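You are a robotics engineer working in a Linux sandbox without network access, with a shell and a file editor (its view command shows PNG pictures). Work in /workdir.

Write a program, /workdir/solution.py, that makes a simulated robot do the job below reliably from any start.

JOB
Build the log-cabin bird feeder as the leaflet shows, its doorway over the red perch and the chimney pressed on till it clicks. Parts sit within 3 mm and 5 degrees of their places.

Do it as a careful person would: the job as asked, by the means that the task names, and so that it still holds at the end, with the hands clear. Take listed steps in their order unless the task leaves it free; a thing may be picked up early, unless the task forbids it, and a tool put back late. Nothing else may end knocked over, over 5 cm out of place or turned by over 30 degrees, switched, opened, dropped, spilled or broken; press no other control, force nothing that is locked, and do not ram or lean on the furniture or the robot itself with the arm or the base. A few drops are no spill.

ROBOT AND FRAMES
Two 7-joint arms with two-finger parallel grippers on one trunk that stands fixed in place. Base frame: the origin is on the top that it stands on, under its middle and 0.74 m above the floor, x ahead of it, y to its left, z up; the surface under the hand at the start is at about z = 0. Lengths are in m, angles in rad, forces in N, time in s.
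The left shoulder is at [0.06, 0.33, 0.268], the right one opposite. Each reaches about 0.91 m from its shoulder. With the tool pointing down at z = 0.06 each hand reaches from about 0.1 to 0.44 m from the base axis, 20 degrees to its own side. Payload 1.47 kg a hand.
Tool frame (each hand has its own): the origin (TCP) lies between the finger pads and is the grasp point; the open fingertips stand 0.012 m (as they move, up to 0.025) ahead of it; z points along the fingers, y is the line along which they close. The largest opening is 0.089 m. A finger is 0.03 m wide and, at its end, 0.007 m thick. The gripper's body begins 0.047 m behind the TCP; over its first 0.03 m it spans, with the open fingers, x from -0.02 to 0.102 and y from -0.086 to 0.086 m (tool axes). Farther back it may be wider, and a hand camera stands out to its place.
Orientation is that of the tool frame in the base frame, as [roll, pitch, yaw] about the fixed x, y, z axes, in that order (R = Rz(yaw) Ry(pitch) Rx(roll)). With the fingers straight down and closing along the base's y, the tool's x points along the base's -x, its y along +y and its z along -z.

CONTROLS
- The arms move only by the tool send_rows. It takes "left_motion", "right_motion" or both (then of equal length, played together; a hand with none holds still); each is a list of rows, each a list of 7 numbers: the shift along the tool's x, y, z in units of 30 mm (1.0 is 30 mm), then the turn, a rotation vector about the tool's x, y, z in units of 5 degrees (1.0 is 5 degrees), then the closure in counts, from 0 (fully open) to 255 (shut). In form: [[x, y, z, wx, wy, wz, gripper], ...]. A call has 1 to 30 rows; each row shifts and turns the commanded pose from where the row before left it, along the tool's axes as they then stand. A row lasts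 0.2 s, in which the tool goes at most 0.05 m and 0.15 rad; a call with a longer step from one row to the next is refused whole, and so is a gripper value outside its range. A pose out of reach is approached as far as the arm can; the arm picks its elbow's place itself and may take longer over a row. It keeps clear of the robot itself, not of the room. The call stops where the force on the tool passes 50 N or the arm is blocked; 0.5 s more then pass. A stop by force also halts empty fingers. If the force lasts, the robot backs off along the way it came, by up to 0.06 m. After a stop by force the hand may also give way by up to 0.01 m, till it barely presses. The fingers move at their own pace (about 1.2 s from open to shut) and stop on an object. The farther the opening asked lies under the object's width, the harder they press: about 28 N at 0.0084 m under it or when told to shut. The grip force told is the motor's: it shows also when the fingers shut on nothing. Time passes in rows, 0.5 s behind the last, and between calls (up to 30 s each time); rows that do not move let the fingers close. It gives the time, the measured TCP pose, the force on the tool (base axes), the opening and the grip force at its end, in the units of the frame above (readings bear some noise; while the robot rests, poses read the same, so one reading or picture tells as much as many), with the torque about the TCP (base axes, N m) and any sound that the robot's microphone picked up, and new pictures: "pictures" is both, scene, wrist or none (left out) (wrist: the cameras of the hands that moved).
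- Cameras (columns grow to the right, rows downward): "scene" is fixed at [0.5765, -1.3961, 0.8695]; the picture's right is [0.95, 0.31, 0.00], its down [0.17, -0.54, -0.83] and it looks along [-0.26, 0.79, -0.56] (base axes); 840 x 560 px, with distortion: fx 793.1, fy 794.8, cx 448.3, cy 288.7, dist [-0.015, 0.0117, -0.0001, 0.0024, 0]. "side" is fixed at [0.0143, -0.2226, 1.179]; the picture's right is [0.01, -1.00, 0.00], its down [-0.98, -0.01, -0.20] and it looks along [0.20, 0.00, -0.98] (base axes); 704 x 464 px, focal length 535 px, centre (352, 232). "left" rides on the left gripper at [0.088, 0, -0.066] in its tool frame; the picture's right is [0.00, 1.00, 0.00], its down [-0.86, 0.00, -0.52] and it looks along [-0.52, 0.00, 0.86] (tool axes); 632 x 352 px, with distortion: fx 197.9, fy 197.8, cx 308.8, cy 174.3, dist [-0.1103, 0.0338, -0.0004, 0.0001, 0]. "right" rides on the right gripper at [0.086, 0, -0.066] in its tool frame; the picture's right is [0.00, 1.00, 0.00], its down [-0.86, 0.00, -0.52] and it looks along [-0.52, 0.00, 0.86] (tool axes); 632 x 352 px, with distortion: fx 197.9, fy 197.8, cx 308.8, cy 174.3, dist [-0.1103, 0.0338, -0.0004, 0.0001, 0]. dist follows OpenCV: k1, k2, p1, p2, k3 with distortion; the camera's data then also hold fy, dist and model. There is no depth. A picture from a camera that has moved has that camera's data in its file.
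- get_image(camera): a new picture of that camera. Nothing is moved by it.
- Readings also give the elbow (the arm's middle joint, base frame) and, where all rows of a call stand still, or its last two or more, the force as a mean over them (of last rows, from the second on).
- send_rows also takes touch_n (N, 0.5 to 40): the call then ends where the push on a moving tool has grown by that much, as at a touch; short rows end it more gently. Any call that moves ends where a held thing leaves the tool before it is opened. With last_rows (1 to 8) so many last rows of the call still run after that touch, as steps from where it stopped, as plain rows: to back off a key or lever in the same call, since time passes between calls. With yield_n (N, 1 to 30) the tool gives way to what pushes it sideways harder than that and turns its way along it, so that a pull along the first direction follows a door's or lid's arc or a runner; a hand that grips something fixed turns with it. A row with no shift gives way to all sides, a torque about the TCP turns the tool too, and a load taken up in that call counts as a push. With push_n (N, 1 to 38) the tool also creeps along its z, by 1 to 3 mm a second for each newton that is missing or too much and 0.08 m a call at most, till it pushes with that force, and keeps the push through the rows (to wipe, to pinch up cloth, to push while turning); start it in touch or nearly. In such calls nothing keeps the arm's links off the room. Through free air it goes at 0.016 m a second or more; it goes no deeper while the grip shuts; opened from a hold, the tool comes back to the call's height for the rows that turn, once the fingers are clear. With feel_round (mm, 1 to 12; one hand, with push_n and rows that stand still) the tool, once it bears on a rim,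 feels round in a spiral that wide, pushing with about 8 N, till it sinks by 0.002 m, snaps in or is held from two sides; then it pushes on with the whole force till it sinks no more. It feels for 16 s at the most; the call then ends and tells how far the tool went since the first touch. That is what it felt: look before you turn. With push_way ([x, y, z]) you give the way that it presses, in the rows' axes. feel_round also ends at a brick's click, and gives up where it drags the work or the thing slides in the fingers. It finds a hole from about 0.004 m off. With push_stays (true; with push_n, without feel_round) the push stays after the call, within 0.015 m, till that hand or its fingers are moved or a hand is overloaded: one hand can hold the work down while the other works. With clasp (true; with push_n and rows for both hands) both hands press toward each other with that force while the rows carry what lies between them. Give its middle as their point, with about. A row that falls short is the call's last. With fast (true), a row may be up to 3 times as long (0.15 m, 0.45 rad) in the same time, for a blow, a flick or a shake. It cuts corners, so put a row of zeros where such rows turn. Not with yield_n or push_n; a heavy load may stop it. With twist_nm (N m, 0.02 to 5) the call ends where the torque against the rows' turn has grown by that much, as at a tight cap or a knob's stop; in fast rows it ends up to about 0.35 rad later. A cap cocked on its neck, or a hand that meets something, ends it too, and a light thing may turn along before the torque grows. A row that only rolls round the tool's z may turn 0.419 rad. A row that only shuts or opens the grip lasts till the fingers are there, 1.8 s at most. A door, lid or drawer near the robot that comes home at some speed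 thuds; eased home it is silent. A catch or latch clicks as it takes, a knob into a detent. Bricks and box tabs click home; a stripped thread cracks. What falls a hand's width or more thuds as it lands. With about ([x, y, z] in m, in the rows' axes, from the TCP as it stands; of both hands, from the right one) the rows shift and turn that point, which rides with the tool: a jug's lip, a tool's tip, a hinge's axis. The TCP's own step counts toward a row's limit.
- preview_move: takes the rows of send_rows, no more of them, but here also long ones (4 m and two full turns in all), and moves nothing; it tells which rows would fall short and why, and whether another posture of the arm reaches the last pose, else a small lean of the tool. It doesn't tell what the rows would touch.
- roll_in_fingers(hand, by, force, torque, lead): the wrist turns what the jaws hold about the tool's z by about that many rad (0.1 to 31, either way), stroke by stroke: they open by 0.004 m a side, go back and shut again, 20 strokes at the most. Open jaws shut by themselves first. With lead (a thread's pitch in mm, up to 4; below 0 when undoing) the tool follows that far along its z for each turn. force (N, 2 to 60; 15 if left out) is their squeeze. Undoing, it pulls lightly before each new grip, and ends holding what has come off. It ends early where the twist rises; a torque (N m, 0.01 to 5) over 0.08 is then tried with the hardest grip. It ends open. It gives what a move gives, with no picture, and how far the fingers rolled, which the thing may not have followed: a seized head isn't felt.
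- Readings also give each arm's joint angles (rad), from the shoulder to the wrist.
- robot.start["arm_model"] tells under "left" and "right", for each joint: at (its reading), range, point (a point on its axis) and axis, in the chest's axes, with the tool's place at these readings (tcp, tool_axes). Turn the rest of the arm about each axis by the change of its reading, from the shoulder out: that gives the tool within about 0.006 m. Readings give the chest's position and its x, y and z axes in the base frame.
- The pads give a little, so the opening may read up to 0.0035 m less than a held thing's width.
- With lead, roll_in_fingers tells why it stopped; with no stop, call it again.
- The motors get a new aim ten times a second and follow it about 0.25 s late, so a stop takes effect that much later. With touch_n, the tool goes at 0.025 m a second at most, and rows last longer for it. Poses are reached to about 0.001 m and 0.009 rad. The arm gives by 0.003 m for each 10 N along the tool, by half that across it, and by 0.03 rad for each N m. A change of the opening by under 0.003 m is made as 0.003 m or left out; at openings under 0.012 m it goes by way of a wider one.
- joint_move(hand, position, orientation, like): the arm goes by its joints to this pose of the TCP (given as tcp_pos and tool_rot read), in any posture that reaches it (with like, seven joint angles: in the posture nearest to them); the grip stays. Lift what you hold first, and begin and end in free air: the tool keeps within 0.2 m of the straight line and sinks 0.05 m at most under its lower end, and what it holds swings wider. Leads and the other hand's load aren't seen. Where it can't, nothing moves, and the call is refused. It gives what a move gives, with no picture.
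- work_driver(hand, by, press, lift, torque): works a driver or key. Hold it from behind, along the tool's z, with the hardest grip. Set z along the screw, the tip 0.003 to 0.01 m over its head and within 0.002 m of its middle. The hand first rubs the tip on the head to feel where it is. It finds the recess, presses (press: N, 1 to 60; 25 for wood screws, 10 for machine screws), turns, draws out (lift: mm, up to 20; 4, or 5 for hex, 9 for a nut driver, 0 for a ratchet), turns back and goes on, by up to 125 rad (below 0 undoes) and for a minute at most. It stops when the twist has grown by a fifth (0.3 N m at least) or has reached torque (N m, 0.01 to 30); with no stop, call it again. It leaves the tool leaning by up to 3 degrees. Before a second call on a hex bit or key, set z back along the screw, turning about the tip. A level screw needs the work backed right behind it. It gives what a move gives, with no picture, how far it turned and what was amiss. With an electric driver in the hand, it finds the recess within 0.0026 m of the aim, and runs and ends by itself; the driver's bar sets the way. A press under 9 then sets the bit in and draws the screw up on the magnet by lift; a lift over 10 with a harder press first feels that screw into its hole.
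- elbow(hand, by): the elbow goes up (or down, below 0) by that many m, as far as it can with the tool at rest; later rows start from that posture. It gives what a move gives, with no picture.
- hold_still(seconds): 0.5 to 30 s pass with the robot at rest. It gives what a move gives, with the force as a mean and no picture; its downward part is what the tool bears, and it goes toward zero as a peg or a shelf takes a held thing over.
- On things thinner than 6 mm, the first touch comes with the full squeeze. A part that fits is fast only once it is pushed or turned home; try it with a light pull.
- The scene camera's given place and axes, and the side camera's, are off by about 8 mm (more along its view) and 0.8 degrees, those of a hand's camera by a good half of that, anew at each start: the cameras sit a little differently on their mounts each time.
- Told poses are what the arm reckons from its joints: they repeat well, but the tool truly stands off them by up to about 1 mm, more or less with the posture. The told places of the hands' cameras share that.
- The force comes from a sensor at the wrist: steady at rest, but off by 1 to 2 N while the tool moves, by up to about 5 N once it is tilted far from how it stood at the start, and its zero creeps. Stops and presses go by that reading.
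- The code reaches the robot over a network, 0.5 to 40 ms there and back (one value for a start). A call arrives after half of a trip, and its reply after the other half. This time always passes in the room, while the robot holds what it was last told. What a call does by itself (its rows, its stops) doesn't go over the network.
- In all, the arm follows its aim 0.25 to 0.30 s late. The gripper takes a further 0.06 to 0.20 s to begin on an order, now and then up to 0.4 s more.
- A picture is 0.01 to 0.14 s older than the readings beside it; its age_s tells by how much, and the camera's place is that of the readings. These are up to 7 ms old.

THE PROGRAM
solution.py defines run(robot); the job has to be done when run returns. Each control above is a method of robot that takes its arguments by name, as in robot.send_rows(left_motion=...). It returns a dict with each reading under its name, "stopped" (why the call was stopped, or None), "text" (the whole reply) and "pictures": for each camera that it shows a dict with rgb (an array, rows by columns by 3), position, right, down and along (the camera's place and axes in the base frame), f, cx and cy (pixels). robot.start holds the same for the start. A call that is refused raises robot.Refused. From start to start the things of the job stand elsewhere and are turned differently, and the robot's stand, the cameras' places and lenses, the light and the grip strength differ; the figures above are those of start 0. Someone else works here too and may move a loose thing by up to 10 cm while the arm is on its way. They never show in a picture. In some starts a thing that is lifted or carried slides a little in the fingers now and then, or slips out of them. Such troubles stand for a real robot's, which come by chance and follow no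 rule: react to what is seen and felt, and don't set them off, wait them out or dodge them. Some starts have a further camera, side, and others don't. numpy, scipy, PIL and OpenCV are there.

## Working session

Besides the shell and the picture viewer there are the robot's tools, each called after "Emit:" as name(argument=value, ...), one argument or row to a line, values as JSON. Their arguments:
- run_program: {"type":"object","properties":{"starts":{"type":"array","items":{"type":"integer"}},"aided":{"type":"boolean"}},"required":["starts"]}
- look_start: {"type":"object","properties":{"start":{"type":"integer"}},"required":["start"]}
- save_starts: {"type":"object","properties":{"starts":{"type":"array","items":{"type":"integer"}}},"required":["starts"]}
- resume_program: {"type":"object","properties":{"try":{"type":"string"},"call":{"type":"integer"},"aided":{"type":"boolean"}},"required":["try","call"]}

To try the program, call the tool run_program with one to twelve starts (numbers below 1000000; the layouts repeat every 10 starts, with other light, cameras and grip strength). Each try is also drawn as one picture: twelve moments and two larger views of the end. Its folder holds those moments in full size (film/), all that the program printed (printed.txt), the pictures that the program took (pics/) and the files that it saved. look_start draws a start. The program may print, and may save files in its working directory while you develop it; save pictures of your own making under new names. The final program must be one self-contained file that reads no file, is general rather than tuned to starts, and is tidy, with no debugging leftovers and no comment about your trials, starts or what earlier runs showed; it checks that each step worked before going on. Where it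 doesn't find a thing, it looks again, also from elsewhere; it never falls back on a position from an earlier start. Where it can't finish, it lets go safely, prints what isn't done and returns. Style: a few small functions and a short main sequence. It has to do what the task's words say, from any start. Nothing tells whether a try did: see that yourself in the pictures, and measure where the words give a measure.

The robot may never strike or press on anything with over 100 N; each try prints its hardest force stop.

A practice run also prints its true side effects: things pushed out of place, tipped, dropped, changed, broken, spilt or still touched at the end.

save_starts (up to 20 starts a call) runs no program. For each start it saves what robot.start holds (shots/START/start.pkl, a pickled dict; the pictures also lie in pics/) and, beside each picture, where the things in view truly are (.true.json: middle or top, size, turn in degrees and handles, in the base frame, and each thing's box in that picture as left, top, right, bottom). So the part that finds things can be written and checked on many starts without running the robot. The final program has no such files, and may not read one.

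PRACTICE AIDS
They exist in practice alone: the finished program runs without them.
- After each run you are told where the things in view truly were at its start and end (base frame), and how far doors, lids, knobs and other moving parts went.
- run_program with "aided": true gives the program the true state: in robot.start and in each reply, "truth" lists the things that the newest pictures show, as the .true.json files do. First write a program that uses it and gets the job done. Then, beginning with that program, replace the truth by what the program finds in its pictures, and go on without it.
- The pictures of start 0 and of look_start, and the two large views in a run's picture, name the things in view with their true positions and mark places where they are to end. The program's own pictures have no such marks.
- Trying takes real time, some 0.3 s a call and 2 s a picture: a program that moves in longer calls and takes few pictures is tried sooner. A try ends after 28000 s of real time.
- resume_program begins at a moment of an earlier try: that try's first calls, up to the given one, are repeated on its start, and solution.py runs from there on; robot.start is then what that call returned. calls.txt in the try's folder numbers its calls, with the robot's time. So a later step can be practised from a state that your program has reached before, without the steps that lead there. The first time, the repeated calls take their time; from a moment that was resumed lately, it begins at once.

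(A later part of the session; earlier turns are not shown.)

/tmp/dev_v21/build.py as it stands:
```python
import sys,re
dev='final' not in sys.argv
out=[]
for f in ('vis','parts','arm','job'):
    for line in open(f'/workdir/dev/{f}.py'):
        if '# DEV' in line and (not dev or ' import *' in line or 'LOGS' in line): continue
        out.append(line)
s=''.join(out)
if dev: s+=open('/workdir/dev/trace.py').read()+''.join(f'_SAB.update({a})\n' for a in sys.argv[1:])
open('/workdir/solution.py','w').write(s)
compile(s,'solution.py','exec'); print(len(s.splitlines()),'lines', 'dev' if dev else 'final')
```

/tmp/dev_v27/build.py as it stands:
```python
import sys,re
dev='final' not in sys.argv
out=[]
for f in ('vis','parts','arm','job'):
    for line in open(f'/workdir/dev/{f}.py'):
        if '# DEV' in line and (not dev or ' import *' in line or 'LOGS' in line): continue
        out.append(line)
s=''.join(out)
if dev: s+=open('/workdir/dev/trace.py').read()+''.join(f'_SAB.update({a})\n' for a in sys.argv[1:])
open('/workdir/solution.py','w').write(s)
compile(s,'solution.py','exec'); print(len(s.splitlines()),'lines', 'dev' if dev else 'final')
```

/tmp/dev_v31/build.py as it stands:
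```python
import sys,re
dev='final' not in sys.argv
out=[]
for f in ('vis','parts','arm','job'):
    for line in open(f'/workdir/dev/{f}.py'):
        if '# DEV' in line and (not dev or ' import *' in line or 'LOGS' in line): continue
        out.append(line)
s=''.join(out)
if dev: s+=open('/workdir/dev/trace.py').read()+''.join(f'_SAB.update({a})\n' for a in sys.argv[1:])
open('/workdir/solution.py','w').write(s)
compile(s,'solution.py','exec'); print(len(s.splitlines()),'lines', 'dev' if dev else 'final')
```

```bash
cd /workdir && cat dev/parts.py; cat dev/trace.py
```

```text
from vis import *  # DEV


# ---------------------------------------------------------------- the kit
# A part's frame lies under its middle, with x along its length.
# The floor's frame lies on the table between the pegs, with x away from the perch.

PLATE_TOP, COURSE, PEG_TOP = 0.016, 0.02, 0.135
PEG_X, PEG_Y = 0.05, 0.07
GABLE_APEX, RIDGE_TOP, STUD_TOP, CHIMNEY_TOP = 0.0698, 0.0796, 0.0943, 0.04


@dataclass(eq=False)
class Kind:
    name: str
    shape: Shape
    patches: list            # (points, tint, weight): where it shows which colours from above, and where it must not
    period: float            # the turn about the upright after which it looks the same; 0 if round
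    tints: tuple = ()        # all its colours, the most telling one last
    width: float = 0.0       # between the fingers
    grasps: tuple = ()       # of the standing part: (shift along it, height of the TCP, tilt), the best first
    core: float = 0.0        # the height in it at which it is pinched when it doesn't stand
    flips: bool = False      # whether it is the same upside down

    def tipped(self, pose):
        """The angle by which it is off upright in a pose."""
        return np.arccos(np.clip(abs(pose[2, 2]) if self.flips else pose[2, 2], -1, 1))


@dataclass(eq=False)
class Part:
    kind: Kind
    pose: np.ndarray

    @property
    def points(self):
        return apply(self.pose, self.kind.shape.points)

    @property
    def place(self):
        return self.pose[:2, 3]

    @property
    def stands(self):
        """Whether it stands upright on the table."""
        return self.kind.tipped(self.pose) < 0.2 and abs(self.pose[2, 3]) < 0.004

    def distance(self, points):
        return self.kind.shape.distance(apply(inv(self.pose), points))

    def overlaps(self, other):
        inner = (self.points[::4] + apply(self.pose, (0, 0, self.kind.core))) / 2
        return other.distance(np.vstack([self.points, inner])).min() < -0.003


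def spread(limit, count):
    return np.linspace(-limit, limit, count)


def disc(x, radius, z):
    return round_body(x, 0, (radius, z - 0.0002), (radius, z + 0.0002))


def rim(radius, z):
    return round_body(0, 0, (radius, z))


def any_tilt(height):
    return tuple((0, height, tilt) for tilt in (0, -0.25, 0.25, -0.5, 0.5))


def log_kind(name, half, hole, tint, grasps):
    section = [(side * y, z) for side in (-1, 1) for y, z in ((0.0072, 0), (0.012, 0.005), (0.012, 0.015), (0.0072, COURSE))]
    shape = Shape(prism(section, (-half, half)), *(disc(x, 0.0045, z) for x in (-hole, hole) for z in (0, COURSE)))
    top = box([*spread(hole - 0.012, 8), -half + 0.005, half - 0.005], (-0.005, 0.005), [COURSE])
    sides = box(spread(half, 6), (-0.02, 0.02), [0.01])
    ends = box((-half - 0.01, half + 0.01), spread(0.005, 3), [0.01])
    patches = [(top, tint, 1), (np.vstack([sides, ends]), tint, -1)]
    return Kind(name, shape, patches, np.pi, (tint,), 0.024, grasps, core=0.01, flips=True)


def block_kind():
    shape = Shape(round_body(0, 0, (0.0134, 0), (0.0134, COURSE)), disc(0, 0.0049, 0), disc(0, 0.0049, COURSE))
    patches = [(rim(0.01, COURSE), "red", 1), (rim(0.027, 0.01), "red", -1)]
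    return Kind("door block", shape, patches, 0, ("red",), 0.027, any_tilt(0.034), core=0.01, flips=True)


def cup_kind():
    shape = Shape(round_body(0, 0, (0.0247, 0), (0.0252, 0.0403)), disc(0, 0.0229, 0.0403))
    patches = [(np.vstack([rim(0.008, 0.04), rim(0.019, 0.04)]), "seeds", 1), (rim(0.034, 0.04), "seeds", -0.7)]
    return Kind("seed cup", shape, patches, 0, ("metal", "white"), 0.05, any_tilt(0.034), core=0.02)


def chimney_kind():
    top = CHIMNEY_TOP
    shape = Shape(round_body(0, 0, (0.0138, 0), (0.0138, 0.0343)), round_body(0, 0, (0.0171, 0.0343), (0.0171, top)),
                  disc(0, 0.0098, top))
    patches = [(rim(0.0135, top), "white", 1), (rim(0.003, top), "white", -0.7), (rim(0.03, 0.03), "white", -0.7)]
    return Kind("chimney", shape, patches, 0, ("red", "brown", "white"), 0.033, any_tilt(0.038), core=0.02)


def gable_kind():
    outline = ((-0.0744, 0), (0.0744, 0), (-0.0744, 0.0206), (0.0744, 0.0206), (0, GABLE_APEX))
    shape = Shape(np.array([(x, y, z) for x, z in outline for y in (-0.0098, 0.0098)]))
    top = np.array([(x, y, GABLE_APEX - 0.003 - 0.65 * abs(x)) for x in spread(0.069, 9) for y in (-0.006, 0.006)])
    foot = box(spread(0.069, 5), (-0.006, 0.006), [0.003])
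    ends = box((-0.088, 0.088), spread(0.006, 3), [0.015])
    patches = [(np.vstack([top, foot]), "red", 1), (ends, "red", -0.5)]
    return Kind("gable", shape, patches, np.pi, ("red",), 0.02, ((0, 0.066, 0),), core=0.045)


def roof_kind():
    length = (-0.1045, 0.1045)
    panels = [prism([(side * 0.0918, 0.0075), (side * 0.0875, 0), (0, 0.068), (0, 0.06)], length) for side in (-1, 1)]
    shape = Shape(*panels, box(length, (-0.0154, 0.0154), (0.055, RIDGE_TOP)), round_body(0, 0, (0.004, RIDGE_TOP), (0.004, STUD_TOP)))
    tiles = np.array([(x, y, 0.068 - 0.66 * abs(y)) for x in spread(0.095, 5) for y in (-0.08, -0.045, 0.045, 0.08)])
    ridge = box(spread(0.098, 8), (-0.008, 0.008), [RIDGE_TOP])
    patches = [(tiles, "green", 0.6), (ridge, "brown", 0.4), (ridge, "green", -0.5)]
    return Kind("roof", shape, patches, np.pi, ("brown", "green"), 0.032, ((0, 0.089, 0),), core=0.071)


def floor_kind():
    pegs = [round_body(x, y, (0.0041, 0.0145), (0.0041, 0.1255), (0.0024, 0.1344))
            for x in (-PEG_X, PEG_X) for y in (-PEG_Y, PEG_Y)]
    shape = Shape(box((-0.1, 0.074), (-0.1092, 0.1092), (0, 0.0143)), box((-0.0992, -0.0896), (-0.1097, 0.1097), (0.0143, 0.0251)),
                  *pegs, round_body(0, 0, (0.0314, 0.0143), (0.0314, 0.0207)), disc(0, 0.027, 0.0207), spacing=0.006)
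    plate = box((-0.075, -0.04, 0.04, 0.068), spread(0.103, 5), [PLATE_TOP])
    perch = box([-0.095], spread(0.103, 9), [0.025])
    return Kind("floor", shape, [(plate, "beige", 0.5), (perch, "red", 0.5)], 2 * np.pi)


FLOOR, BLOCK, CUP, CHIMNEY, GABLE, ROOF = floor_kind(), block_kind(), cup_kind(), chimney_kind(), gable_kind(), roof_kind()
LONG_LOG = log_kind("long log", 0.095, PEG_Y, "orange",
                    ((0, 0.03, 0.2), (0.04, 0.031, 0.3), (0.04, 0.032, 0.4), (0, 0.028, 0), (0.03, 0.033, -0.4)))
SHORT_LOG = log_kind("short log", 0.075, PEG_X, "brown",
                     ((0, 0.028, 0), (0.005, 0.031, -0.2), (0.01, 0.033, -0.4), (0.04, 0.033, -0.4)))
LOOSE_KINDS = (CUP, LONG_LOG, SHORT_LOG, BLOCK, GABLE, ROOF, CHIMNEY)


def turned_alike(kind, pose):
    """The poses in which a part stands just the same."""
    return [pose @ flat(0, 0, 0, yaw) for yaw in np.arange(0, 2 * np.pi - 0.01, kind.period or np.pi / 8)]


# ---------------------------------------------------------------- finding parts that stand on the table

SURE, GONE = 1.45, 1.0  # ratings


def sliding(shift, turn):
    """Spreads for a fit that keeps a thing level."""
    return shift, shift, 0, 0, 0, turn


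def colour_scores(view, kind, places):
    """How well the picture's colours suit the part standing at each place (x, y, yaw)."""
    x, y, yaw = np.asarray(places).T[..., None]
    total = 0
    for points, tint, weight in kind.patches:
        u, v, z = points.T
        world = np.stack([x + u * np.cos(yaw) - v * np.sin(yaw), y + u * np.sin(yaw) + v * np.cos(yaw), z + 0 * x], -1)
        total = total + weight * view.likeness(tint, world).mean(1)
    return total


def rated(view, kind, guess):
    """The standing part as fitted near a guess, after a rating up to 2 of how well its edges and colours agree."""
    part = Part(kind, fit([view], kind.shape, guess, sliding(0.01, 0.1 * bool(kind.period))))
    colour = colour_scores(view, kind, [(*part.place, yaw_of(part.pose))])[0]
    LOGS.append((kind.name, part.pose, support([view], kind.shape, part.pose)[0], colour))  # DEV
    return support([view], kind.shape, part.pose)[0] + colour + 0.1 * (kind is CUP), part


def candidates(view, kind, middle, radius):
    """The places within a radius where the colours suit the part, the best first."""
    points, tint, _ = kind.patches[0]
    large = kind in (FLOOR, ROOF)
    steps = np.arange(-radius, radius, 0.008 if large else 0.004)
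    spots = box(middle[0] + steps, middle[1] + steps, [0])
    spots = spots[(spots[:, 0] > -0.03) & (spots[:, 0] < 0.7) & (spots[:, 1] > -0.9) & (spots[:, 1] < 0.42)]
    probe = rim(norm(points[:, :2], axis=1).min(), points[:, 2].max())
    spots = spots[view.likeness(tint, spots[:, None] + probe[::2]).mean(1) > 0.25]
    places = box(np.arange(len(spots)), [0], np.arange(0, kind.period + 1e-3, 0.07)).reshape(-1, 3)
    places[:, :2] = spots[places[:, 0].astype(int), :2]
    scores = np.concatenate([colour_scores(view, kind, chunk) for chunk in np.array_split(places, len(places) // 20000 + 1)])
    while len(scores) and scores.max() > 0.5:
        best = places[scores.argmax()]
        yield flat(best[0], best[1], 0, best[2])
        scores[norm(places[:, :2] - best[:2], axis=1) < (0.1 if large else 0.018)] = 0


def best_apart(ratings):
    """Of (rating, part) pairs, the parts that overlap no better one, the best first."""
    kept = []
    for _, part in sorted(ratings, key=lambda entry: -entry[0]):
        if not any(part.overlaps(other) for other in kept):
            kept.append(part)
    return kept


def in_view(view, part):
    return view.shows(part.points).mean() > 0.75


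def find(view, kinds, middle, radius):
    """The parts of those kinds that stand on the table around a place and are in full view."""
    ratings = [rated(view, kind, guess) for kind in kinds for guess in islice(candidates(view, kind, middle, radius), 12)]
    return best_apart((rating, part) for rating, part in ratings if rating > SURE and in_view(view, part))


def seen_again(view, part):
    """A known part as it stands now: None if it is gone, and as it was if the view can't tell."""
    if norm(part.place - view.pose[:2, 3]) > 0.2 or not part.stands or not in_view(view, part):
        return part
    rating, now = rated(view, part.kind, part.pose)
    return now if rating > SURE else part if rating > GONE else None


# ---------------------------------------------------------------- finding parts that have fallen

VOXEL, VOXELS = 0.005, (80, 80, 50)


def colour_volume(views, kind, tints, known, corner, over_table):
    """How well each voxel suits the tints, where the part could rest; known parts count against."""
    spots = corner + VOXEL * np.indices(VOXELS).reshape(3, -1).T
    likes = np.array([view.likeness(tints, spots) for view in views])
    hopeful = np.flatnonzero((likes.sum(0) > 1.2) & over_table(spots))
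    shown = np.array([view.shows(spots[hopeful]) for view in views])
    nearest = np.min([part.distance(spots[hopeful]) for part in known], axis=0)
    upheld = np.minimum(nearest, spots[hopeful, 2]) < min(0.1, 1.2 * np.ptp(kind.shape.points, axis=0).max())
    volume = np.zeros(len(spots))
    volume[hopeful] = np.where(nearest < 0.002, -0.5, upheld * ((likes[:, hopeful] * shown).sum(0) / (shown.sum(0) + 0.3)) ** 2)
    return gaussian_filter(volume.reshape(VOXELS), 0.5)


def fallen_guesses(kind, volume, corner, count=3000):
    """Poses, turned any way, in which the part best fills the voxels of its colour; the best first."""
    def filled(places, turns):
        points = places[:, None] + body @ turns.inv().as_matrix()
        return map_coordinates(volume, np.moveaxis(points - corner, -1, 0) / VOXEL, order=1, cval=-0.5).mean(1), points

    centre, random = kind.shape.points.mean(0), np.random.default_rng(0)
    body = random.permutation(kind.shape.points - 0.002 * (kind.shape.face_a + kind.shape.face_b) - centre)[:60]
    odds = volume.ravel().clip(0.001) ** 3
    places = corner + VOXEL * np.transpose(np.unravel_index(random.choice(odds.size, count, p=odds / odds.sum()), VOXELS))
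    turns = random.normal(size=(count, 4))
    scores = np.full(count, -1.0)
    for size in np.geomspace(1, 0.05, 70):
        new_places = places + size * random.normal(0, 0.015, (count, 3))
        new_turns = Rotation.from_rotvec(size * random.normal(0, 0.4, (count, 3))) * Rotation.from_quat(turns)
        new_scores, _ = filled(new_places, new_turns)
        better = new_scores > scores
        places[better], turns[better], scores[better] = new_places[better], new_turns.as_quat()[better], new_scores[better]
    _, points = filled(places, Rotation.from_quat(turns))
    while scores.max() > 0.1:
        best = scores.argmax()
        yield frame(places[best], Rotation.from_quat(turns[best]).as_rotvec()) @ frame(-centre)
        scores[norm(places - places[best], axis=1) < 0.03] *= 0.97
        scores[norm(points - points[best], axis=2).max(1) < 0.012] = 0


def top_score(views, part):
    """How well the part's top has its colour, in the views that show it."""
    points, tint, _ = part.kind.patches[0]
    likes = [0.5]
    for view in views:
        hidden = part.kind.shape.hides(apply(inv(part.pose), view.pose[:3, 3]), points + (0, 0, 0.004), 0)
        world = apply(part.pose, points)
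        likes.extend(view.likeness(tint, world)[view.shows(world) & ~hidden])
    return np.mean(likes)


def contrast(views, part):
    """How much more the part's colours show just inside its outline than just outside."""
    shape, gains = part.kind.shape, [0]
    for view in views:
        eye = apply(inv(part.pose), view.pose[:3, 3])
        chosen = shape.visible_edges(eye)
        outward = np.cross(shape.along[chosen], eye - shape.points[chosen])
        outward *= 0.004 / norm(outward, axis=1)[:, None]
        for step in (outward, -outward):
            outer, inner = shape.points[chosen] + step, shape.points[chosen] - step
            beyond = ~shape.hides(eye, eye + 2 * (outer - eye), 0) & view.shows(apply(part.pose, outer))
            inside, outside = (view.likeness(part.kind.tints, apply(part.pose, points[beyond])) for points in (inner, outer))
            gains.extend(inside - outside)
    return np.mean(gains)


def fit_freely(views, kind, guess):
    """The part fitted near a guess in any attitude; if it proves to stand on the table, exactly upright."""
    pose = fit(views, kind.shape, guess, (0.005,) * 3 + (0.3,) * 3, axes=guess @ flat(0, 0, kind.core))
    part = Part(kind, pose @ frame((0, 0, COURSE), (np.pi, 0, 0)) if kind.flips and pose[2, 2] < 0 else pose)
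    if part.stands:
        part.pose = fit(views, kind.shape, flat(*part.place, 0, yaw_of(part.pose)), sliding(0.005, 0.05))
    return part


def rests(part, known):
    """Whether a part lies on the table or on known parts, and in none of them."""
    lowest = part.points[:, 2].min()
    touches = lowest < 0.005 or any(other.distance(part.points).min() < 0.005 for other in known)
    return touches and lowest > -0.004 and not any(part.overlaps(other) for other in known)


def find_fallen(views, kind, known, middle, over_table):
    """The parts of a kind, other than known ones, that stand or lie around a place in any way."""
    corner, core = np.append(middle - VOXEL * VOXELS[0] / 2, 0), flat(0, 0, kind.core)
    guesses = [guess for view in views for guess in islice(candidates(view, kind, middle, 0.2), 8)
               if rests(Part(kind, guess), known)]
    for tints in {kind.tints, kind.tints[-1:]}:
        guesses += islice(fallen_guesses(kind, colour_volume(views, kind, tints, known, corner, over_table), corner), 40)
    changes = [core @ frame(turn=(roll, 0, 0)) @ inv(core) for roll in np.arange(1, 8) * np.pi / 4]
    changes += [flat(shift, 0) for shift in spread(0.024, 7)]
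    likely, sure = [], []
    for _ in range(3):
        for part in (fit_freely(views, kind, guess) for guess in guesses):
            share, count = support(views, kind.shape, part.pose)
            if count > 40 and rests(part, known) and over_table(part.points).all():
                rating = share + 0.3 * contrast(views, part)
                LOGS.append((part, rating, share, count, top_score(views, part)))  # DEV
                if rating > 0.4:
                    likely.append((rating + 0.2 * top_score(views, part), part))
                    sure += likely[-1:] * bool(rating > 0.74)
        guesses = [part.pose @ change for part in best_apart(likely)[:3] for change in changes]
    return best_apart(sure)
LOGS = []  # DEV
def TRACE(*a): pass  # DEV LOGS
def SABOTAGE(*a): pass  # DEV LOGS


import pickle as _pickle, time as _time, traceback as _tb
_EVENTS, _LINES, _N = [], [], [0]
def _mm(pose):
    return f"{np.round(pose[:3,3]*1000,1).tolist()} {np.round(np.degrees(turn_of(pose)),1).tolist()}"
def _pp(p):
    return f"{p.kind.name}({p.pose[0,3]*1000:.0f},{p.pose[1,3]*1000:.0f},{p.pose[2,3]*1000:.0f},{np.degrees(yaw_of(p.pose)):.0f})"
def _fmt(a):
    if isinstance(a, np.ndarray) and a.shape == (4, 4): return _mm(a)
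    if isinstance(a, Part): return _pp(a)
    if isinstance(a, Kind): return a.name
    if isinstance(a, Arm): return a.side
    if isinstance(a, (list, tuple)): return "[" + " ".join(_fmt(x) for x in a) + "]"
    if isinstance(a, (float, np.floating)): return f"{a:.4f}"
    return str(a)
def TRACE(tag, *a):
    if tag == "send":
        arm, n, opt = a; r = arm.reply
        snd = [l for l in r["text"].splitlines() if not l.startswith(("left", "right", "time", "chest", "stopped"))]
        _LINES.append(f"  {r['time']:.1f} {arm.side[0]} n{n} {opt or ''} p{np.round(arm.angles(arm.pose),4).tolist()} F{arm.read('wrist_force')} T{arm.read('torque')} gap {arm.gap} {arm.read('grasp_force')} {(r['stopped'] or '').replace('the force on the tool changed by as much as was asked; the commanded pose now lies on the row','TOUCH').replace('s line, as far along as the tool got','')} {snd or ''}")
        _EVENTS.append(("text", r["text"], [k for k in r]))
    elif tag == "preview":
        if "short" in a[1]: _LINES.append(f"  preview {a[0].tolist()} {a[1][20:200]}")
    elif tag == "off":
        _LINES[-1] += " off " + _mm(a[1])
    elif tag == "look":
        arm = a[0]
        _EVENTS.append(("look", dict(side=arm.side, pose=arm.pose, gap=arm.gap, mount=arm.mount, n=_N[0], parts=[(p.kind.name, p.pose) for p in a[1]])))
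        _STATE["truth"] = (lambda t: t.get("things", []) if isinstance(t, dict) else t)(a[2].get("truth", []))
        _LINES.append(f"  look#{_N[0]} {arm.side}"); _N[0] += 1
    elif tag == "mount":
        _LINES.append(f"mount {a[0].side} {_mm(a[0].mount)} floor {_mm(a[1])} {_fmt(a[2])}")
        _EVENTS.append(("mount", a[0].side, a[0].mount, a[1]))
    elif tag == "search":
        b = a[3]
        _LINES.append(f" search {a[0].name} {np.round(a[1],3).tolist()} views {a[2]}")
        _EVENTS.append(("search", _N[0], a[0].name, a[1], a[2], [(p.kind.name, p.pose) for p in b.building + b.loose], b.clear.copy()))
    elif tag == "seen":
        _LINES.append(f"  seen {_fmt(a[0])} n={len(a[1])}")
    else:
        _LINES.append(("" if tag == "step" else " ") + tag + " " + " ".join(_fmt(x) for x in a))
        _EVENTS.append((tag, _N[0] - 1, [x.name if isinstance(x, Kind) else (x.kind.name, x.pose) if isinstance(x, Part) else x for x in a if not isinstance(x, (Arm, list))]))
_SAB = dict(p=0.0, kinds=None, most=3)
_STATE = dict(rng=None, load=None, left=None, count=0, done=set())
def SABOTAGE(arm, rows, options):
    st = _STATE
    if not arm.load or not _SAB["p"]: return
    if st["rng"] is None:
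        st["rng"] = np.random.default_rng(int(abs(arm.robot.start["pictures"]["scene"]["rgb"].astype(int).sum())))
    if st["load"] is not arm.load:
        st["load"], st["left"] = arm.load, None
        key = sum(e[0] == "check" for e in _EVENTS)
        if key not in st["done"] and st["count"] < _SAB["most"] and (not _SAB["kinds"] or arm.load.kind.name in _SAB["kinds"]) and st["rng"].random() < _SAB["p"]:
            st["left"] = int(st["rng"].integers(*_SAB.get("rows", (1, 22))))
        st["done"].add(key)
    if st["left"] is None: return
    if st["left"] >= len(rows):
        st["left"] -= len(rows); return
    k, st["left"] = st["left"], None
    st["count"] += 1
    sent = [r[:6] + [r[6] if i < k else max(0, int(255 * (1 - (arm.width + 0.02) / OPEN)))] for i, r in enumerate(rows[:k + 2])]
    if _SAB.get("lean"): sent[k:] = [[0, 0, 0, 1.3, 0, 0, 255]] * 4 + [[0, 0, 0, 0, 0, 0, int(255 * (1 - (arm.width + 0.03) / OPEN))], [0, 0, -1, 0, 0, 0, int(255 * (1 - (arm.width + 0.03) / OPEN))]]
    arm.reply = arm.robot.send_rows(**{f"{arm.side}_motion": sent})
    TRACE("send", arm, len(sent), "SABOTAGE")
    arm.aim, arm.load = arm.pose, None
    raise Dropped
def _crowd(bench, kind, arm):
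    """drag one part of the kind against its nearest neighbour"""
    part = min(bench.spare(kind), key=lambda p: clearance(kind.shape, p.pose, bench.obstacles(p)))
    pts = part.points; top = pts[pts[:, 2] > pts[:, 2].max() - 0.002].mean(0); best = None
    for heading in yaw_of(part.pose) + np.arange(0, 2 * np.pi, kind.period / 2 or np.pi / 8):
        way = np.array((np.cos(heading), np.sin(heading), 0))
        if kind is GABLE and abs(way @ part.pose[:3, 1]) > 0.5 and _SAB["crowd"] == 1: continue
        for reach in np.arange(0.0, 0.12, 0.002):
            if clearance(kind.shape, frame(reach * way) @ part.pose, bench.obstacles(part)) < 0.002:
                if not best or reach < best[0]: best = reach, way, heading
                break
    reach, way, heading = best or (0.03, part.pose[:3, 0], yaw_of(part.pose))
    starts = [tool(*top + (0, 0, fingertip(DRAGGING_GAP) - 0.002), t + (yaw_of(part.pose) if kind.period else heading)) for t in (-np.pi / 2, np.pi / 2)]
    stroke(bench, arm, part, [(0, s, frame(reach * way) @ s) for s in starts], DRAGGING_GAP, push_n=5)
    return part.place + reach * way[:2]
def _exercise(robot):
    bench = Bench(robot); rng = np.random.default_rng(int(robot.start["pictures"]["scene"]["rgb"].astype(int).sum()))
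    find_floor(bench)
    names = {k.name: k for k in LOOSE_KINDS}; sides = {k: s for k, s, _ in STEPS}
    for side in ("left", "right"):
        if any(sides[names[n]] == side for n in _SAB["toss"]):
            calibrate(bench, bench.use(side))
            survey(bench, bench.arms[side], [kind for kind, h, seats in STEPS for _ in seats if h == side])
    for name in _SAB["toss"]:
        kind = names[name]; arm = bench.use(sides[kind]); seats = [s for k, _, s in STEPS if k is kind][0]
        TRACE("step", "TOSS", kind); bench.straighten(arm)
        if _SAB.get("crowd"):
            at = _crowd(bench, kind, arm)
            if bench.lost is None: print("no crowd", name); continue
            for n in range(2):
                search(bench, arm, kind, seats)
                part = min(bench.spare(kind), key=lambda p: norm(p.place - at))
                TRACE("truth", at.round(3), part, clearance(kind.shape, part.pose, bench.obstacles(part)))
                bench.straighten(arm)
                if n == 0 and not stroke(bench, arm, part, dragging_strokes(bench, part), DRAGGING_GAP, push_n=5): print("no stroke"); break
                if n == 0: at = bench.lost
            continue
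        try:
            while not arm.load:
                pick(bench, arm, kind, seats)
                if bench.lost is not None: search(bench, arm, kind, seats)
            log = "log" in name
            arm.move(raised(arm.aim, rng.uniform(0.02, 0.035) if log else rng.uniform(0.05, 0.11)))
            x, y, z, h, t, l = arm.angles(arm.aim)
            long = kind.period > 0
            arm.move(tool(x, y, z, h, t if long else rng.uniform(0.8, 1.25), rng.choice((-1, 1)) * (rng.uniform(0.7, 1.0) if log else rng.uniform(0.3, 0.6)) * long))
        except Dropped:
            TRACE("DROPPED")
        bench.lost = arm.pose[:2, 3]; arm.set_gap(arm.width + 0.025); arm.move(arm.aim @ frame((0, 0, -0.03)))
        for n in range(7):
            try:
                search(bench, arm, kind, seats)
                TRACE("truth", [(t["centre"], t.get("yaw"), t.get("tilt")) for t in _STATE.get("truth", []) if name in t["name"] and norm(np.array(t["centre"][:2]) - arm.pose[:2, 3]) < 0.15])
                fallen = [p for p in bench.spare(kind) if not p.stands]
                if not fallen: print(name, "stands after", n); break
                bench.straighten(arm)
                pick(bench, arm, kind, seats)
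                if arm.load: set_down(bench, arm)
            except Dropped:
                TRACE("DROPPED"); bench.lost = arm.pose[:2, 3]; arm.set_gap(arm.width + RELEASE_ROOM)
            except Trouble as t:
                print(name, t); break
        else:
            print(name, "FAILED")
_run = run
def run(robot):
    t = _time.process_time()
    try:
        (_exercise if _SAB.get("toss") else _run)(robot)
    except Exception:
        _LINES.append(_tb.format_exc()); print(_tb.format_exc()[-200:])
    open("log.txt", "w").write("\n".join(_LINES) + "\n")
    _pickle.dump(_EVENTS, open("events.pkl", "wb"))
    print("cpu", round(_time.process_time() - t), "looks", _N[0])
```

```bash
cd /workdir && cat dev/vis.py; python3 dev/build.py "p=0.75,kinds=['gable','roof'],most=3,rows=(3,28)"
```

```text
"""Builds the log-cabin bird feeder with two arms, guided by the hand cameras and the wrist force."""
import re
from contextlib import suppress
from copy import copy
from dataclasses import dataclass
from functools import cached_property, lru_cache
from itertools import islice, product

import cv2
import numpy as np
from scipy.ndimage import distance_transform_edt, gaussian_filter, map_coordinates
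from scipy.spatial import ConvexHull
from scipy.spatial.transform import Rotation


# ---------------------------------------------------------------- frames

def frame(shift=(0, 0, 0), turn=(0, 0, 0)):
    """A 4 x 4 pose from a shift and a rotation vector."""
    pose = np.eye(4)
    pose[:3, :3] = Rotation.from_rotvec(turn).as_matrix()
    pose[:3, 3] = shift
    return pose


def flat(x, y, z=0.0, yaw=0.0):
    return frame((x, y, z), (0, 0, yaw))


def apply(pose, points):
    return np.asarray(points) @ pose[:3, :3].T + pose[:3, 3]


def yaw_of(pose):
    return np.arctan2(pose[1, 0], pose[0, 0])


def turn_of(pose):
    return Rotation.from_matrix(pose[:3, :3]).as_rotvec()


inv = np.linalg.inv
norm = np.linalg.norm


# ---------------------------------------------------------------- shapes

def box(xs, ys, zs):
    return np.array([(x, y, z) for x in xs for y in ys for z in zs])


def prism(section, xs):
    """A section in (y, z), drawn out along x."""
    return np.array([(x, y, z) for x in xs for y, z in section])


def round_body(x, y, *rims):
    """An upright round body through its rims, each (radius, z)."""
    angles = np.linspace(0, 2 * np.pi, 20, endpoint=False)
    return np.array([(x + r * np.cos(a), y + r * np.sin(a), z) for r, z in rims for a in angles])


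class Shape:
    """Convex solids, with points along their edges to be matched with a picture's edges."""

    def __init__(self, *solids, spacing=0.004):
        self.solids, self.planes, rows = solids, [], []
        for corners in solids:
            hull = ConvexHull(corners)
            self.planes.append(np.unique(hull.equations.round(6), axis=0))
            normals = hull.equations[:, :3]
            for i, neighbours in enumerate(hull.neighbors):
                for k, j in enumerate(neighbours):
                    if j > i and normals[i] @ normals[j] < 0.9999:
                        a, b = corners[np.delete(hull.simplices[i], k)]
                        count = max(1, round(norm(b - a) / spacing))
                        for share in (np.arange(count) + 0.5) / count:
                            rows.append((a + share * (b - a), (b - a) / count, normals[i], normals[j]))
        self.points, self.along, self.face_a, self.face_b = np.array(rows).transpose(1, 0, 2)

    def crosswise(self):
        """The same shape with only those edges that tell where it lies along its x."""
        other, kept = copy(self), np.abs(self.along[:, 0]) < 0.95 * norm(self.along, axis=1)
        other.points, other.along, other.face_a, other.face_b = (
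            values[kept] for values in (self.points, self.along, self.face_a, self.face_b))
        return other

    def hides(self, eye, points, margin):
        """Which points have one of the solids, grown by margin, between them and the eye."""
        hidden = np.zeros(len(points), bool)
        for planes in self.planes:
            start = points @ planes[:, :3].T + planes[:, 3] - margin
            slope = (eye - points) @ planes[:, :3].T
            cross = -start / np.where(np.abs(slope) < 1e-12, 1e-12, slope)
            enter = np.where(slope < 0, cross, 0).max(axis=1)
            leave = np.where(slope >= 0, cross, 1).min(axis=1)
            hidden |= np.maximum(enter, 0) < np.minimum(leave, 1)
        return hidden

    def distance(self, points):
        """How far each point is at least from the shape; below zero inside it."""
        return np.min([(points @ planes[:, :3].T + planes[:, 3]).max(1) for planes in self.planes], axis=0)

    def visible_edges(self, eye):
        """Edge points that lie on the outline or on a sharp crease, seen from the eye."""
        to_eye = eye - self.points
        a, b = (self.face_a * to_eye).sum(1) > 0, (self.face_b * to_eye).sum(1) > 0
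        sharp = (self.face_a * self.face_b).sum(1) < 0.5
        chosen = np.flatnonzero((a != b) | (a & b & sharp))
        return chosen[~self.hides(eye, self.points[chosen], -0.0002)]


# ---------------------------------------------------------------- pictures

# Ranges of warmth, greenness and lightness.
TINTS = {
    "table": ((-0.4, 0.15), (-0.06, 0.06), (-1.2, 1.0)),
    "orange": ((0.72, 1.8), (0.03, 0.25), (-0.6, 1.0)),
    "brown": ((0.55, 1.6), (-0.14, -0.015), (-1.2, 0.1)),
    "red": ((0.65, 3.0), (-0.9, -0.2), (-2.5, 0.6)),
    "seeds": ((0.35, 0.85), (-0.04, 0.1), (-1.6, -0.15)),
    "white": ((0.2, 0.5), (-0.05, 0.05), (0.15, 1.5)),
    "beige": ((0.45, 0.75), (0.0, 0.1), (-0.6, 0.6)),
    "green": ((0.1, 0.9), (0.11, 0.5), (-2.0, 0.3)),
    "metal": ((0.2, 1.0), (-0.15, 0.1), (-1.6, 1.5)),
}


class View:
    """One picture, with the camera's pose and the things known to stand in front of it."""

    def __init__(self, picture, mount=np.eye(4), blockers=()):
        self.rgb = cv2.GaussianBlur(picture["rgb"].astype(np.float32), (0, 0), 0.7)
        axes = np.array([picture[k] for k in ("right", "down", "along")]).T
        self.told = frame(picture["position"], Rotation.from_matrix(axes).as_rotvec())
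        self.pose = self.told @ mount
        self.focal = np.array([picture["f"], picture.get("fy", picture["f"])])
        self.centre = np.array([picture["cx"], picture["cy"]])
        self.dist = picture.get("dist", np.zeros(5))
        self.blockers, self.tint_maps = list(blockers), {}

    def project(self, points, pose=None):
        local = apply(inv(self.pose if pose is None else pose), points)
        x, y = np.moveaxis(np.clip(local[..., :2] / np.maximum(local[..., 2:], 1e-3), -3, 3), -1, 0)
        k1, k2, p1, p2, k3 = self.dist
        r2 = x * x + y * y
        gain = 1 + r2 * (k1 + r2 * (k2 + r2 * k3))
        bent = (x * gain + 2 * p1 * x * y + p2 * (r2 + 2 * x * x), y * gain + p1 * (r2 + 2 * y * y) + 2 * p2 * x * y)
        return np.stack(bent, -1) * self.focal + self.centre

    def shows(self, points, border=4):
        pixels = self.project(points)
        shown = ((pixels > border) & (pixels < np.array(self.rgb.shape[1::-1]) - 1 - border)).all(-1)
        for shape, pose, margin in self.blockers:
            back = inv(pose)
            shown &= ~shape.hides(apply(back, self.pose[:3, 3]), apply(back, points), margin)
        return shown

    @cached_property
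    def tints(self):
        """Each pixel's warmth, greenness and lightness, against those of the blue table top."""
        spots = box(np.arange(0.1, 0.5, 0.01), np.arange(-0.8, 0.35, 0.01), [0])
        seen = self.colours(self.project(spots[self.shows(spots)])) + 4
        blueness = seen[:, 2] / seen[:, 0]
        table = np.median(seen[blueness >= np.percentile(blueness, 70)], axis=0)
        red, green, blue = np.moveaxis(np.log((self.rgb + 4) / table), -1, 0)
        return np.stack([red - blue, green - (red + blue) / 2, (red + green + blue) / 3], -1)

    def likeness(self, tints, points):
        """How well the picture has that tint, or one of several, where it shows the points; from 0 to 1."""
        if tints not in self.tint_maps:
            ranges = np.array([TINTS[tint] for tint in np.atleast_1d(tints)])[:, None, None]
            beyond = np.maximum(np.maximum(ranges[..., 0] - self.tints, self.tints - ranges[..., 1]), 0) / (0.1, 0.035, 0.2)
            self.tint_maps[tints] = np.pad(np.exp(-(beyond ** 2).sum(-1)).max(0), 1)
        fits = self.tint_maps[tints]
        column, row = np.moveaxis(np.rint(self.project(points)).astype(int), -1, 0)
        return fits[np.clip(row + 1, 0, fits.shape[0] - 1), np.clip(column + 1, 0, fits.shape[1] - 1)]

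    def colours(self, pixels):
        where = [pixels[..., 1], pixels[..., 0]]
        return np.stack([map_coordinates(self.rgb[..., c], where, order=1, mode="nearest") for c in range(3)], -1)


STEP = 0.25


def edge_strength(view, pixels, normals, reach):
    """How sharply the colour changes at each quarter pixel along the normals."""
    offsets = np.arange(-reach - 3 * STEP, reach + 3.5 * STEP, STEP)
    line = pixels[:, None] + offsets[:, None] * normals[:, None]
    side = normals[:, None, ::-1] * (1, -1)
    profile = sum(view.colours(line + k * side) for k in (-1, 0, 1)) / 3
    change = norm(profile[:, 6:] - profile[:, :-6], axis=-1)
    return offsets[3:-3], change / (profile.mean((1, 2))[:, None] + 60)


def match_edges(view, shape, pose, reach, sweep=0):
    """Pairs a shape's edge points with the picture's edges, after a common shift of up to sweep pixels.

    Gives the points, the pixels where they are seen, the edges' normals and a weight for each."""
    chosen = shape.visible_edges(apply(inv(pose), view.pose[:3, 3]))
    chosen = chosen[view.shows(apply(pose, shape.points[chosen]))]
    points = shape.points[chosen]
    if not len(points):
        return points, np.zeros((0, 2)), np.zeros((0, 2)), np.zeros(0)
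    pixels = view.project(apply(pose, points))
    ahead = (view.project(apply(pose, points + 0.01 * shape.along[chosen])) - pixels) * 100
    lengths = norm(ahead, axis=1) + 1e-9
    normals, room = ahead[:, ::-1] * (1, -1) / lengths[:, None], np.minimum(lengths / 3, 1)
    if sweep:
        offsets, strength = edge_strength(view, pixels, normals, 1.5 * sweep)
        shifts = np.mgrid[-sweep:sweep + 0.1, -sweep:sweep + 0.1].reshape(2, -1).T
        columns = np.rint((normals @ shifts.T - offsets[0]) / STEP).astype(int)
        total = room @ np.take_along_axis(np.minimum(strength, 0.3), columns, 1)
        pixels = pixels + shifts[total.argmax()]
    offsets, strength = edge_strength(view, pixels, normals, reach)
    left, middle, right = strength[:, :-2], strength[:, 1:-1], strength[:, 2:]
    peaks = middle * (middle >= left) * (middle > right) * np.exp(-(offsets[1:-1] / reach) ** 2)
    at = np.arange(len(points)), peaks.argmax(1)
    fine = 0.5 * (left[at] - right[at]) / np.minimum(left[at] - 2 * middle[at] + right[at], -1e-9)
    found = offsets[1:-1][at[1]] + STEP * np.clip(fine, -1, 1)
    weights = room * np.clip((middle[at] * (peaks[at] > 0) - 0.04) / 0.16, 0, 1)
    return points, pixels + found[:, None] * normals, normals, weights


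def edge_misses(view, match, pose, camera=None):
    points, pixels, normals, _ = match
    return ((view.project(apply(pose, points), camera) - pixels) * normals).sum(1)


def solve(misses, weights, spreads, start):
    """The offsets, each expected within its spread, that best remove the misses; outliers count little."""
    free = np.flatnonzero(spreads)
    x = np.array(start, float)
    for scale in (4, 2, 1, 0.7, 0.5, 0.5):
        miss = misses(x)
        slopes = np.array([(misses(x + 1e-5 * np.eye(len(x))[k]) - miss) / 1e-5 for k in free]).T
        trust = weights / (1 + (miss / scale) ** 2)
        prior = np.asarray(spreads)[free] ** -2.0
        x[free] -= np.linalg.solve(slopes.T @ (trust[:, None] * slopes) + np.diag(prior),
                                   slopes.T @ (trust * miss) + prior * x[free])
    return x


def support(views, shape, pose):
    """The share of a shape's edge points that lie on an edge in the pictures, and how many are in view."""
    good = []
    for view in views:
        match = match_edges(view, shape, pose, 2.0)
        good.extend((np.abs(edge_misses(view, match, pose)) < 1.0) & (match[3] > 0.02))
    return (np.mean(good) if good else 0.0), len(good)


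def fit(views, shape, guess, spreads, sweep=3, axes=None):
    """Moves a shape from the guess till its edges lie on those of the pictures.

    The spreads tell how far it may shift and turn in the given axes, else in its own."""
    axes = guess if axes is None else axes
    within = inv(axes) @ guess

    def moved(x):
        return axes @ frame(x[:3], x[3:]) @ within

    def misses(x):
        return np.concatenate([edge_misses(view, match, moved(x)) for view, match in zip(views, matches)])

    x = np.zeros(6)
    for reach in (4, 3, 2, 1.5):
        matches = [match_edges(view, shape, moved(x), reach, sweep) for view in views]
        x, sweep = solve(misses, np.concatenate([match[3] for match in matches]), spreads, x), 0
    return moved(x)


def fit_mount(views, shape, guess):
    """Finds how a hand camera truly sits on its mount, and a shape's pose, from several views of it."""
    def moved(x):
        return guess @ flat(x[6], x[7], 0, x[8])

    def misses(x):
        mount = frame(x[:3], x[3:6])
        return np.concatenate([edge_misses(view, match, moved(x), view.told @ mount)
                               for view, match in zip(views, matches)])

    x = np.zeros(9)
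    for reach, sweep in ((4, 16), (4, 8), (3, 3), (2, 0), (1.5, 0), (1.5, 0)):
        matches = [match_edges(view, shape, moved(x), reach, sweep) for view in views]
        x = solve(misses, np.concatenate([match[3] for match in matches]), [0.005] * 3 + [0.01] * 3 + [0.02, 0.02, 0.1], x)
        for view in views:
            view.pose = view.told @ frame(x[:3], x[3:6])
    return frame(x[:3], x[3:6]), moved(x)
1628 lines dev
```

Emit:
run_program(
  starts=[40,41,42,44,45],
)

```text
start 40: the program ran to its end; ended at 708 s after 469 calls; force stops 0; side effects: none; picture: runs/034_start40/film.png
truly, at the start (base frame, m): long log middle [0.25, -0.108, 0.01], turned 5.0 degrees; long log middle [0.273, -0.049, 0.01], turned -2.0 degrees; long log middle [0.251, 0.007, 0.01], turned -2.0 degrees; long log middle [0.273, 0.059, 0.01], turned 6.0 degrees; long log middle [0.27, 0.124, 0.01], turned 2.0 degrees; short log middle [0.166, -0.48, 0.01], turned -108.0 degrees; short log middle [0.244, -0.483, 0.01], turned -83.0 degrees; short log middle [0.158, -0.65, 0.01], turned -101.0 degrees; short log middle [0.233, -0.679, 0.01], turned -92.0 degrees; door block middle [0.199, 0.208, 0.01], turned -84.0 degrees; feeder gable middle [0.382, -0.661, 0.035], turned -90.0 degrees; door block middle [0.256, 0.221, 0.01], turned -97.0 degrees; feeder gable middle [0.46, -0.722, 0.035], turned -75.0 degrees; seed cup middle [0.331, 0.218, 0.02], turned -71.0 degrees; feeder roof middle [0.379, -0.496, 0.047], turned -88.0 degrees; feeder chimney middle [0.498, 0.172, 0.02], turned -170.0 degrees
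truly, at the end (base frame, m): long log middle [0.255, -0.26, 0.026], turned -90.0 degrees; long log middle [0.355, -0.261, 0.026], turned -90.0 degrees; long log middle [0.355, -0.26, 0.066], turned -90.0 degrees; long log middle [0.255, -0.261, 0.106], turned -90.0 degrees; long log middle [0.355, -0.261, 0.106], turned -90.0 degrees; short log middle [0.306, -0.331, 0.086], turned 0.0 degrees; short log middle [0.306, -0.19, 0.046], turned 0.0 degrees; short log middle [0.305, -0.33, 0.046], turned 0.0 degrees; short log middle [0.305, -0.19, 0.086], turned 0.0 degrees; door block middle [0.254, -0.19, 0.066], turned -100.0 degrees; feeder gable middle [0.306, -0.19, 0.151], turned -90.0 degrees; door block middle [0.255, -0.33, 0.066], turned -92.0 degrees; feeder gable middle [0.305, -0.331, 0.151], turned -90.0 degrees; seed cup middle [0.304, -0.26, 0.036], turned -48.0 degrees; feeder roof middle [0.305, -0.26, 0.172], turned -90.0 degrees; feeder chimney middle [0.305, -0.26, 0.226], turned -171.0 degrees
cpu 103 looks 139

start 41: the program ran to its end; ended at 1064 s after 556 calls; force stops 0; side effects: none; picture: runs/034_start41/film.png
truly, at the start (base frame, m): long log middle [0.315, -0.096, 0.01], turned 0.0 degrees; long log middle [0.294, -0.041, 0.01], turned -2.0 degrees; long log middle [0.209, 0.006, 0.01], turned 1.0 degrees; long log middle [0.276, 0.063, 0.01], turned 7.0 degrees; long log middle [0.277, 0.131, 0.01], turned -1.0 degrees; short log middle [0.175, -0.457, 0.01], turned -91.0 degrees; short log middle [0.26, -0.482, 0.01], turned -90.0 degrees; short log middle [0.083, -0.563, 0.01], turned -122.0 degrees; short log middle [0.181, -0.676, 0.01], turned -99.0 degrees; door block middle [0.104, 0.132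, 0.01], turned -87.0 degrees; feeder gable middle [0.386, -0.651, 0.035], turned -88.0 degrees; door block middle [0.281, 0.214, 0.01], turned -106.0 degrees; feeder gable middle [0.392, -0.721, 0.035], turned -99.0 degrees; seed cup middle [0.436, 0.099, 0.02], turned -102.0 degrees; feeder roof middle [0.387, -0.499, 0.047], turned -87.0 degrees; feeder chimney middle [0.348, 0.184, 0.02], turned -170.0 degrees
truly, at the end (base frame, m): long log middle [0.254, -0.26, 0.026], turned -91.0 degrees; long log middle [0.355, -0.261, 0.026], turned -91.0 degrees; long log middle [0.355, -0.261, 0.066], turned -91.0 degrees; long log middle [0.255, -0.26, 0.106], turned -91.0 degrees; long log middle [0.355, -0.261, 0.106], turned -91.0 degrees; short log middle [0.304, -0.331, 0.086], turned -1.0 degrees; short log middle [0.306, -0.191, 0.046], turned -1.0 degrees; short log middle [0.304, -0.33, 0.046], turned 180.0 degrees; short log middle [0.306, -0.19, 0.086], turned -1.0 degrees; door block middle [0.253, -0.33, 0.066], turned -91.0 degrees; feeder gable middle [0.306, -0.19, 0.151], turned -91.0 degrees; door block middle [0.255, -0.191, 0.066], turned 109.0 degrees; feeder gable middle [0.283, -0.115, 0.018], turned 89.0 degrees; seed cup middle [0.304, -0.26, 0.036], turned -80.0 degrees; feeder roof middle [0.387, -0.499, 0.047], turned -87.0 degrees; feeder chimney middle [0.348, 0.184, 0.02], turned -170.0 degrees
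Not done: the gable lies where it can't be picked up. Not in place: gable, roof, chimney. The chimney is not pressed home.
cpu 325 looks 156

start 42: the program ran to its end; ended at 2831 s after 1295 calls; force stops 0; side effects: none; picture: runs/034_start42/film.png
truly, at the start (base frame, m): long log middle [0.29, -0.112, 0.01], turned -6.0 degrees; long log middle [0.288, -0.053, 0.01], turned 4.0 degrees; long log middle [0.259, 0.009, 0.01], turned 1.0 degrees; long log middle [0.272, 0.063, 0.01], turned -2.0 degrees; long log middle [0.282, 0.115, 0.01], turned 0.0 degrees; short log middle [0.141, -0.458, 0.01], turned -116.0 degrees; short log middle [0.233, -0.487, 0.01], turned -86.0 degrees; short log middle [0.104, -0.665, 0.01], turned -104.0 degrees; short log middle [0.229, -0.689, 0.01], turned -63.0 degrees; door block middle [0.073, 0.153, 0.01], turned -59.0 degrees; feeder gable middle [0.377, -0.653, 0.035], turned -88.0 degrees; door block middle [0.241, 0.21, 0.01], turned -88.0 degrees; feeder gable middle [0.396, -0.732, 0.035], turned -69.0 degrees; seed cup middle [0.329, 0.175, 0.02], turned -103.0 degrees; feeder roof middle [0.393, -0.503, 0.047], turned -96.0 degrees; feeder chimney middle [0.51, 0.052, 0.02], turned -156.0 degrees
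truly, at the end (base frame, m): long log middle [0.357, -0.262, 0.026], turned -90.0 degrees; long log middle [0.257, -0.263, 0.026], turned -90.0 degrees; long log middle [0.358, -0.262, 0.066], turned -90.0 degrees; long log middle [0.257, -0.262, 0.106], turned -89.0 degrees; long log middle [0.357, -0.262, 0.106], turned -90.0 degrees; short log middle [0.308, -0.332, 0.086], turned 1.0 degrees; short log middle [0.307, -0.192, 0.046], turned 0.0 degrees; short log middle [0.307, -0.191, 0.086], turned 1.0 degrees; short log middle [0.307, -0.332, 0.046], turned 1.0 degrees; door block middle [0.256, -0.192, 0.066], turned -58.0 degrees; feeder gable middle [0.324, -0.055, 0.01], turned 102.0 degrees; door block middle [0.258, -0.332, 0.066], turned -90.0 degrees; feeder gable middle [0.306, -0.191, 0.151], turned -90.0 degrees; seed cup middle [0.307, -0.262, 0.036], turned -59.0 degrees; feeder roof middle [0.393, -0.503, 0.047], turned -96.0 degrees; feeder chimney middle [0.51, 0.052, 0.02], turned -156.0 degrees
Not done: the gable would not go into its place. Not in place: gable, roof, chimney. The chimney is not pressed home.
cpu 1061 looks 319

start 44: the program ran to its end; ended at 1021 s after 604 calls; force stops 0; side effects: none; picture: runs/034_start44/film.png
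truly, at the start (base frame, m): long log middle [0.266, -0.114, 0.01], turned 2.0 degrees; long log middle [0.258, -0.047, 0.01], turned -1.0 degrees; long log middle [0.282, 0.005, 0.01], turned 0.0 degrees; long log middle [0.269, 0.054, 0.01], turned 2.0 degrees; long log middle [0.213, 0.109, 0.01], turned -6.0 degrees; short log middle [0.159, -0.477, 0.01], turned -64.0 degrees; short log middle [0.239, -0.488, 0.01], turned -89.0 degrees; short log middle [0.108, -0.665, 0.01], turned -59.0 degrees; short log middle [0.228, -0.673, 0.01], turned -93.0 degrees; door block middle [0.161, 0.186, 0.01], turned -129.0 degrees; feeder gable middle [0.445, -0.644, 0.035], turned -96.0 degrees; door block middle [0.295, 0.174, 0.01], turned -78.0 degrees; feeder gable middle [0.467, -0.725, 0.035], turned -114.0 degrees; seed cup middle [0.447, 0.109, 0.02], turned -117.0 degrees; feeder roof middle [0.394, -0.5, 0.047], turned -93.0 degrees; feeder chimney middle [0.353, 0.229, 0.02], turned -152.0 degrees
truly, at the end (base frame, m): long log middle [0.255, -0.258, 0.026], turned -91.0 degrees; long log middle [0.354, -0.261, 0.026], turned -90.0 degrees; long log middle [0.354, -0.26, 0.066], turned -91.0 degrees; long log middle [0.254, -0.258, 0.106], turned -90.0 degrees; long log middle [0.355, -0.261, 0.106], turned -91.0 degrees; short log middle [0.304, -0.33, 0.086], turned -1.0 degrees; short log middle [0.306, -0.189, 0.046], turned -1.0 degrees; short log middle [0.305, -0.189, 0.086], turned -1.0 degrees; short log middle [0.304, -0.329, 0.046], turned 0.0 degrees; door block middle [0.255, -0.189, 0.066], turned -136.0 degrees; feeder gable middle [0.304, -0.329, 0.151], turned -91.0 degrees; door block middle [0.254, -0.329, 0.066], turned -89.0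 degrees; feeder gable middle [0.306, -0.189, 0.151], turned -91.0 degrees; seed cup middle [0.303, -0.259, 0.036], turned -96.0 degrees; feeder roof middle [0.305, -0.258, 0.172], turned -91.0 degrees; feeder chimney middle [0.305, -0.258, 0.226], turned -152.0 degrees
cpu 278 looks 161

start 45: the program ran to its end; ended at 953 s after 579 calls; force stops 0; side effects: none; picture: runs/034_start45/film.png
truly, at the start (base frame, m): long log middle [0.224, -0.106, 0.01], turned -6.0 degrees; long log middle [0.289, -0.045, 0.01], turned 3.0 degrees; long log middle [0.282, 0.005, 0.01], turned 0.0 degrees; long log middle [0.29, 0.062, 0.01], turned -7.0 degrees; long log middle [0.303, 0.124, 0.01], turned 0.0 degrees; short log middle [0.153, -0.446, 0.01], turned -105.0 degrees; short log middle [0.26, -0.468, 0.01], turned -96.0 degrees; short log middle [0.164, -0.663, 0.01], turned -80.0 degrees; short log middle [0.23, -0.666, 0.01], turned -89.0 degrees; door block middle [0.253, 0.224, 0.01], turned -104.0 degrees; feeder gable middle [0.359, -0.659, 0.035], turned -90.0 degrees; door block middle [0.157, 0.087, 0.01], turned -65.0 degrees; feeder gable middle [0.434, -0.726, 0.035], turned -82.0 degrees; seed cup middle [0.333, 0.187, 0.02], turned -89.0 degrees; feeder roof middle [0.415, -0.517, 0.047], turned -89.0 degrees; feeder chimney middle [0.524, 0.131, 0.02], turned 158.0 degrees
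truly, at the end (base frame, m): long log middle [0.258, -0.261, 0.026], turned -91.0 degrees; long log middle [0.357, -0.262, 0.026], turned 90.0 degrees; long log middle [0.358, -0.262, 0.066], turned -90.0 degrees; long log middle [0.257, -0.261, 0.106], turned -90.0 degrees; long log middle [0.357, -0.262, 0.106], turned -90.0 degrees; short log middle [0.307, -0.331, 0.086], turned -1.0 degrees; short log middle [0.308, -0.191, 0.046], turned -1.0 degrees; short log middle [0.308, -0.19, 0.086], turned 0.0 degrees; short log middle [0.307, -0.331, 0.046], turned -1.0 degrees; door block middle [0.258, -0.19, 0.066], turned -91.0 degrees; feeder gable middle [0.307, -0.331, 0.151], turned -91.0 degrees; door block middle [0.256, -0.331, 0.066], turned -65.0 degrees; feeder gable middle [0.308, -0.191, 0.151], turned -90.0 degrees; seed cup middle [0.307, -0.261, 0.036], turned -67.0 degrees; feeder roof middle [0.307, -0.261, 0.172], turned -90.0 degrees; feeder chimney middle [0.307, -0.261, 0.226], turned 157.0 degrees
cpu 230 looks 163
```

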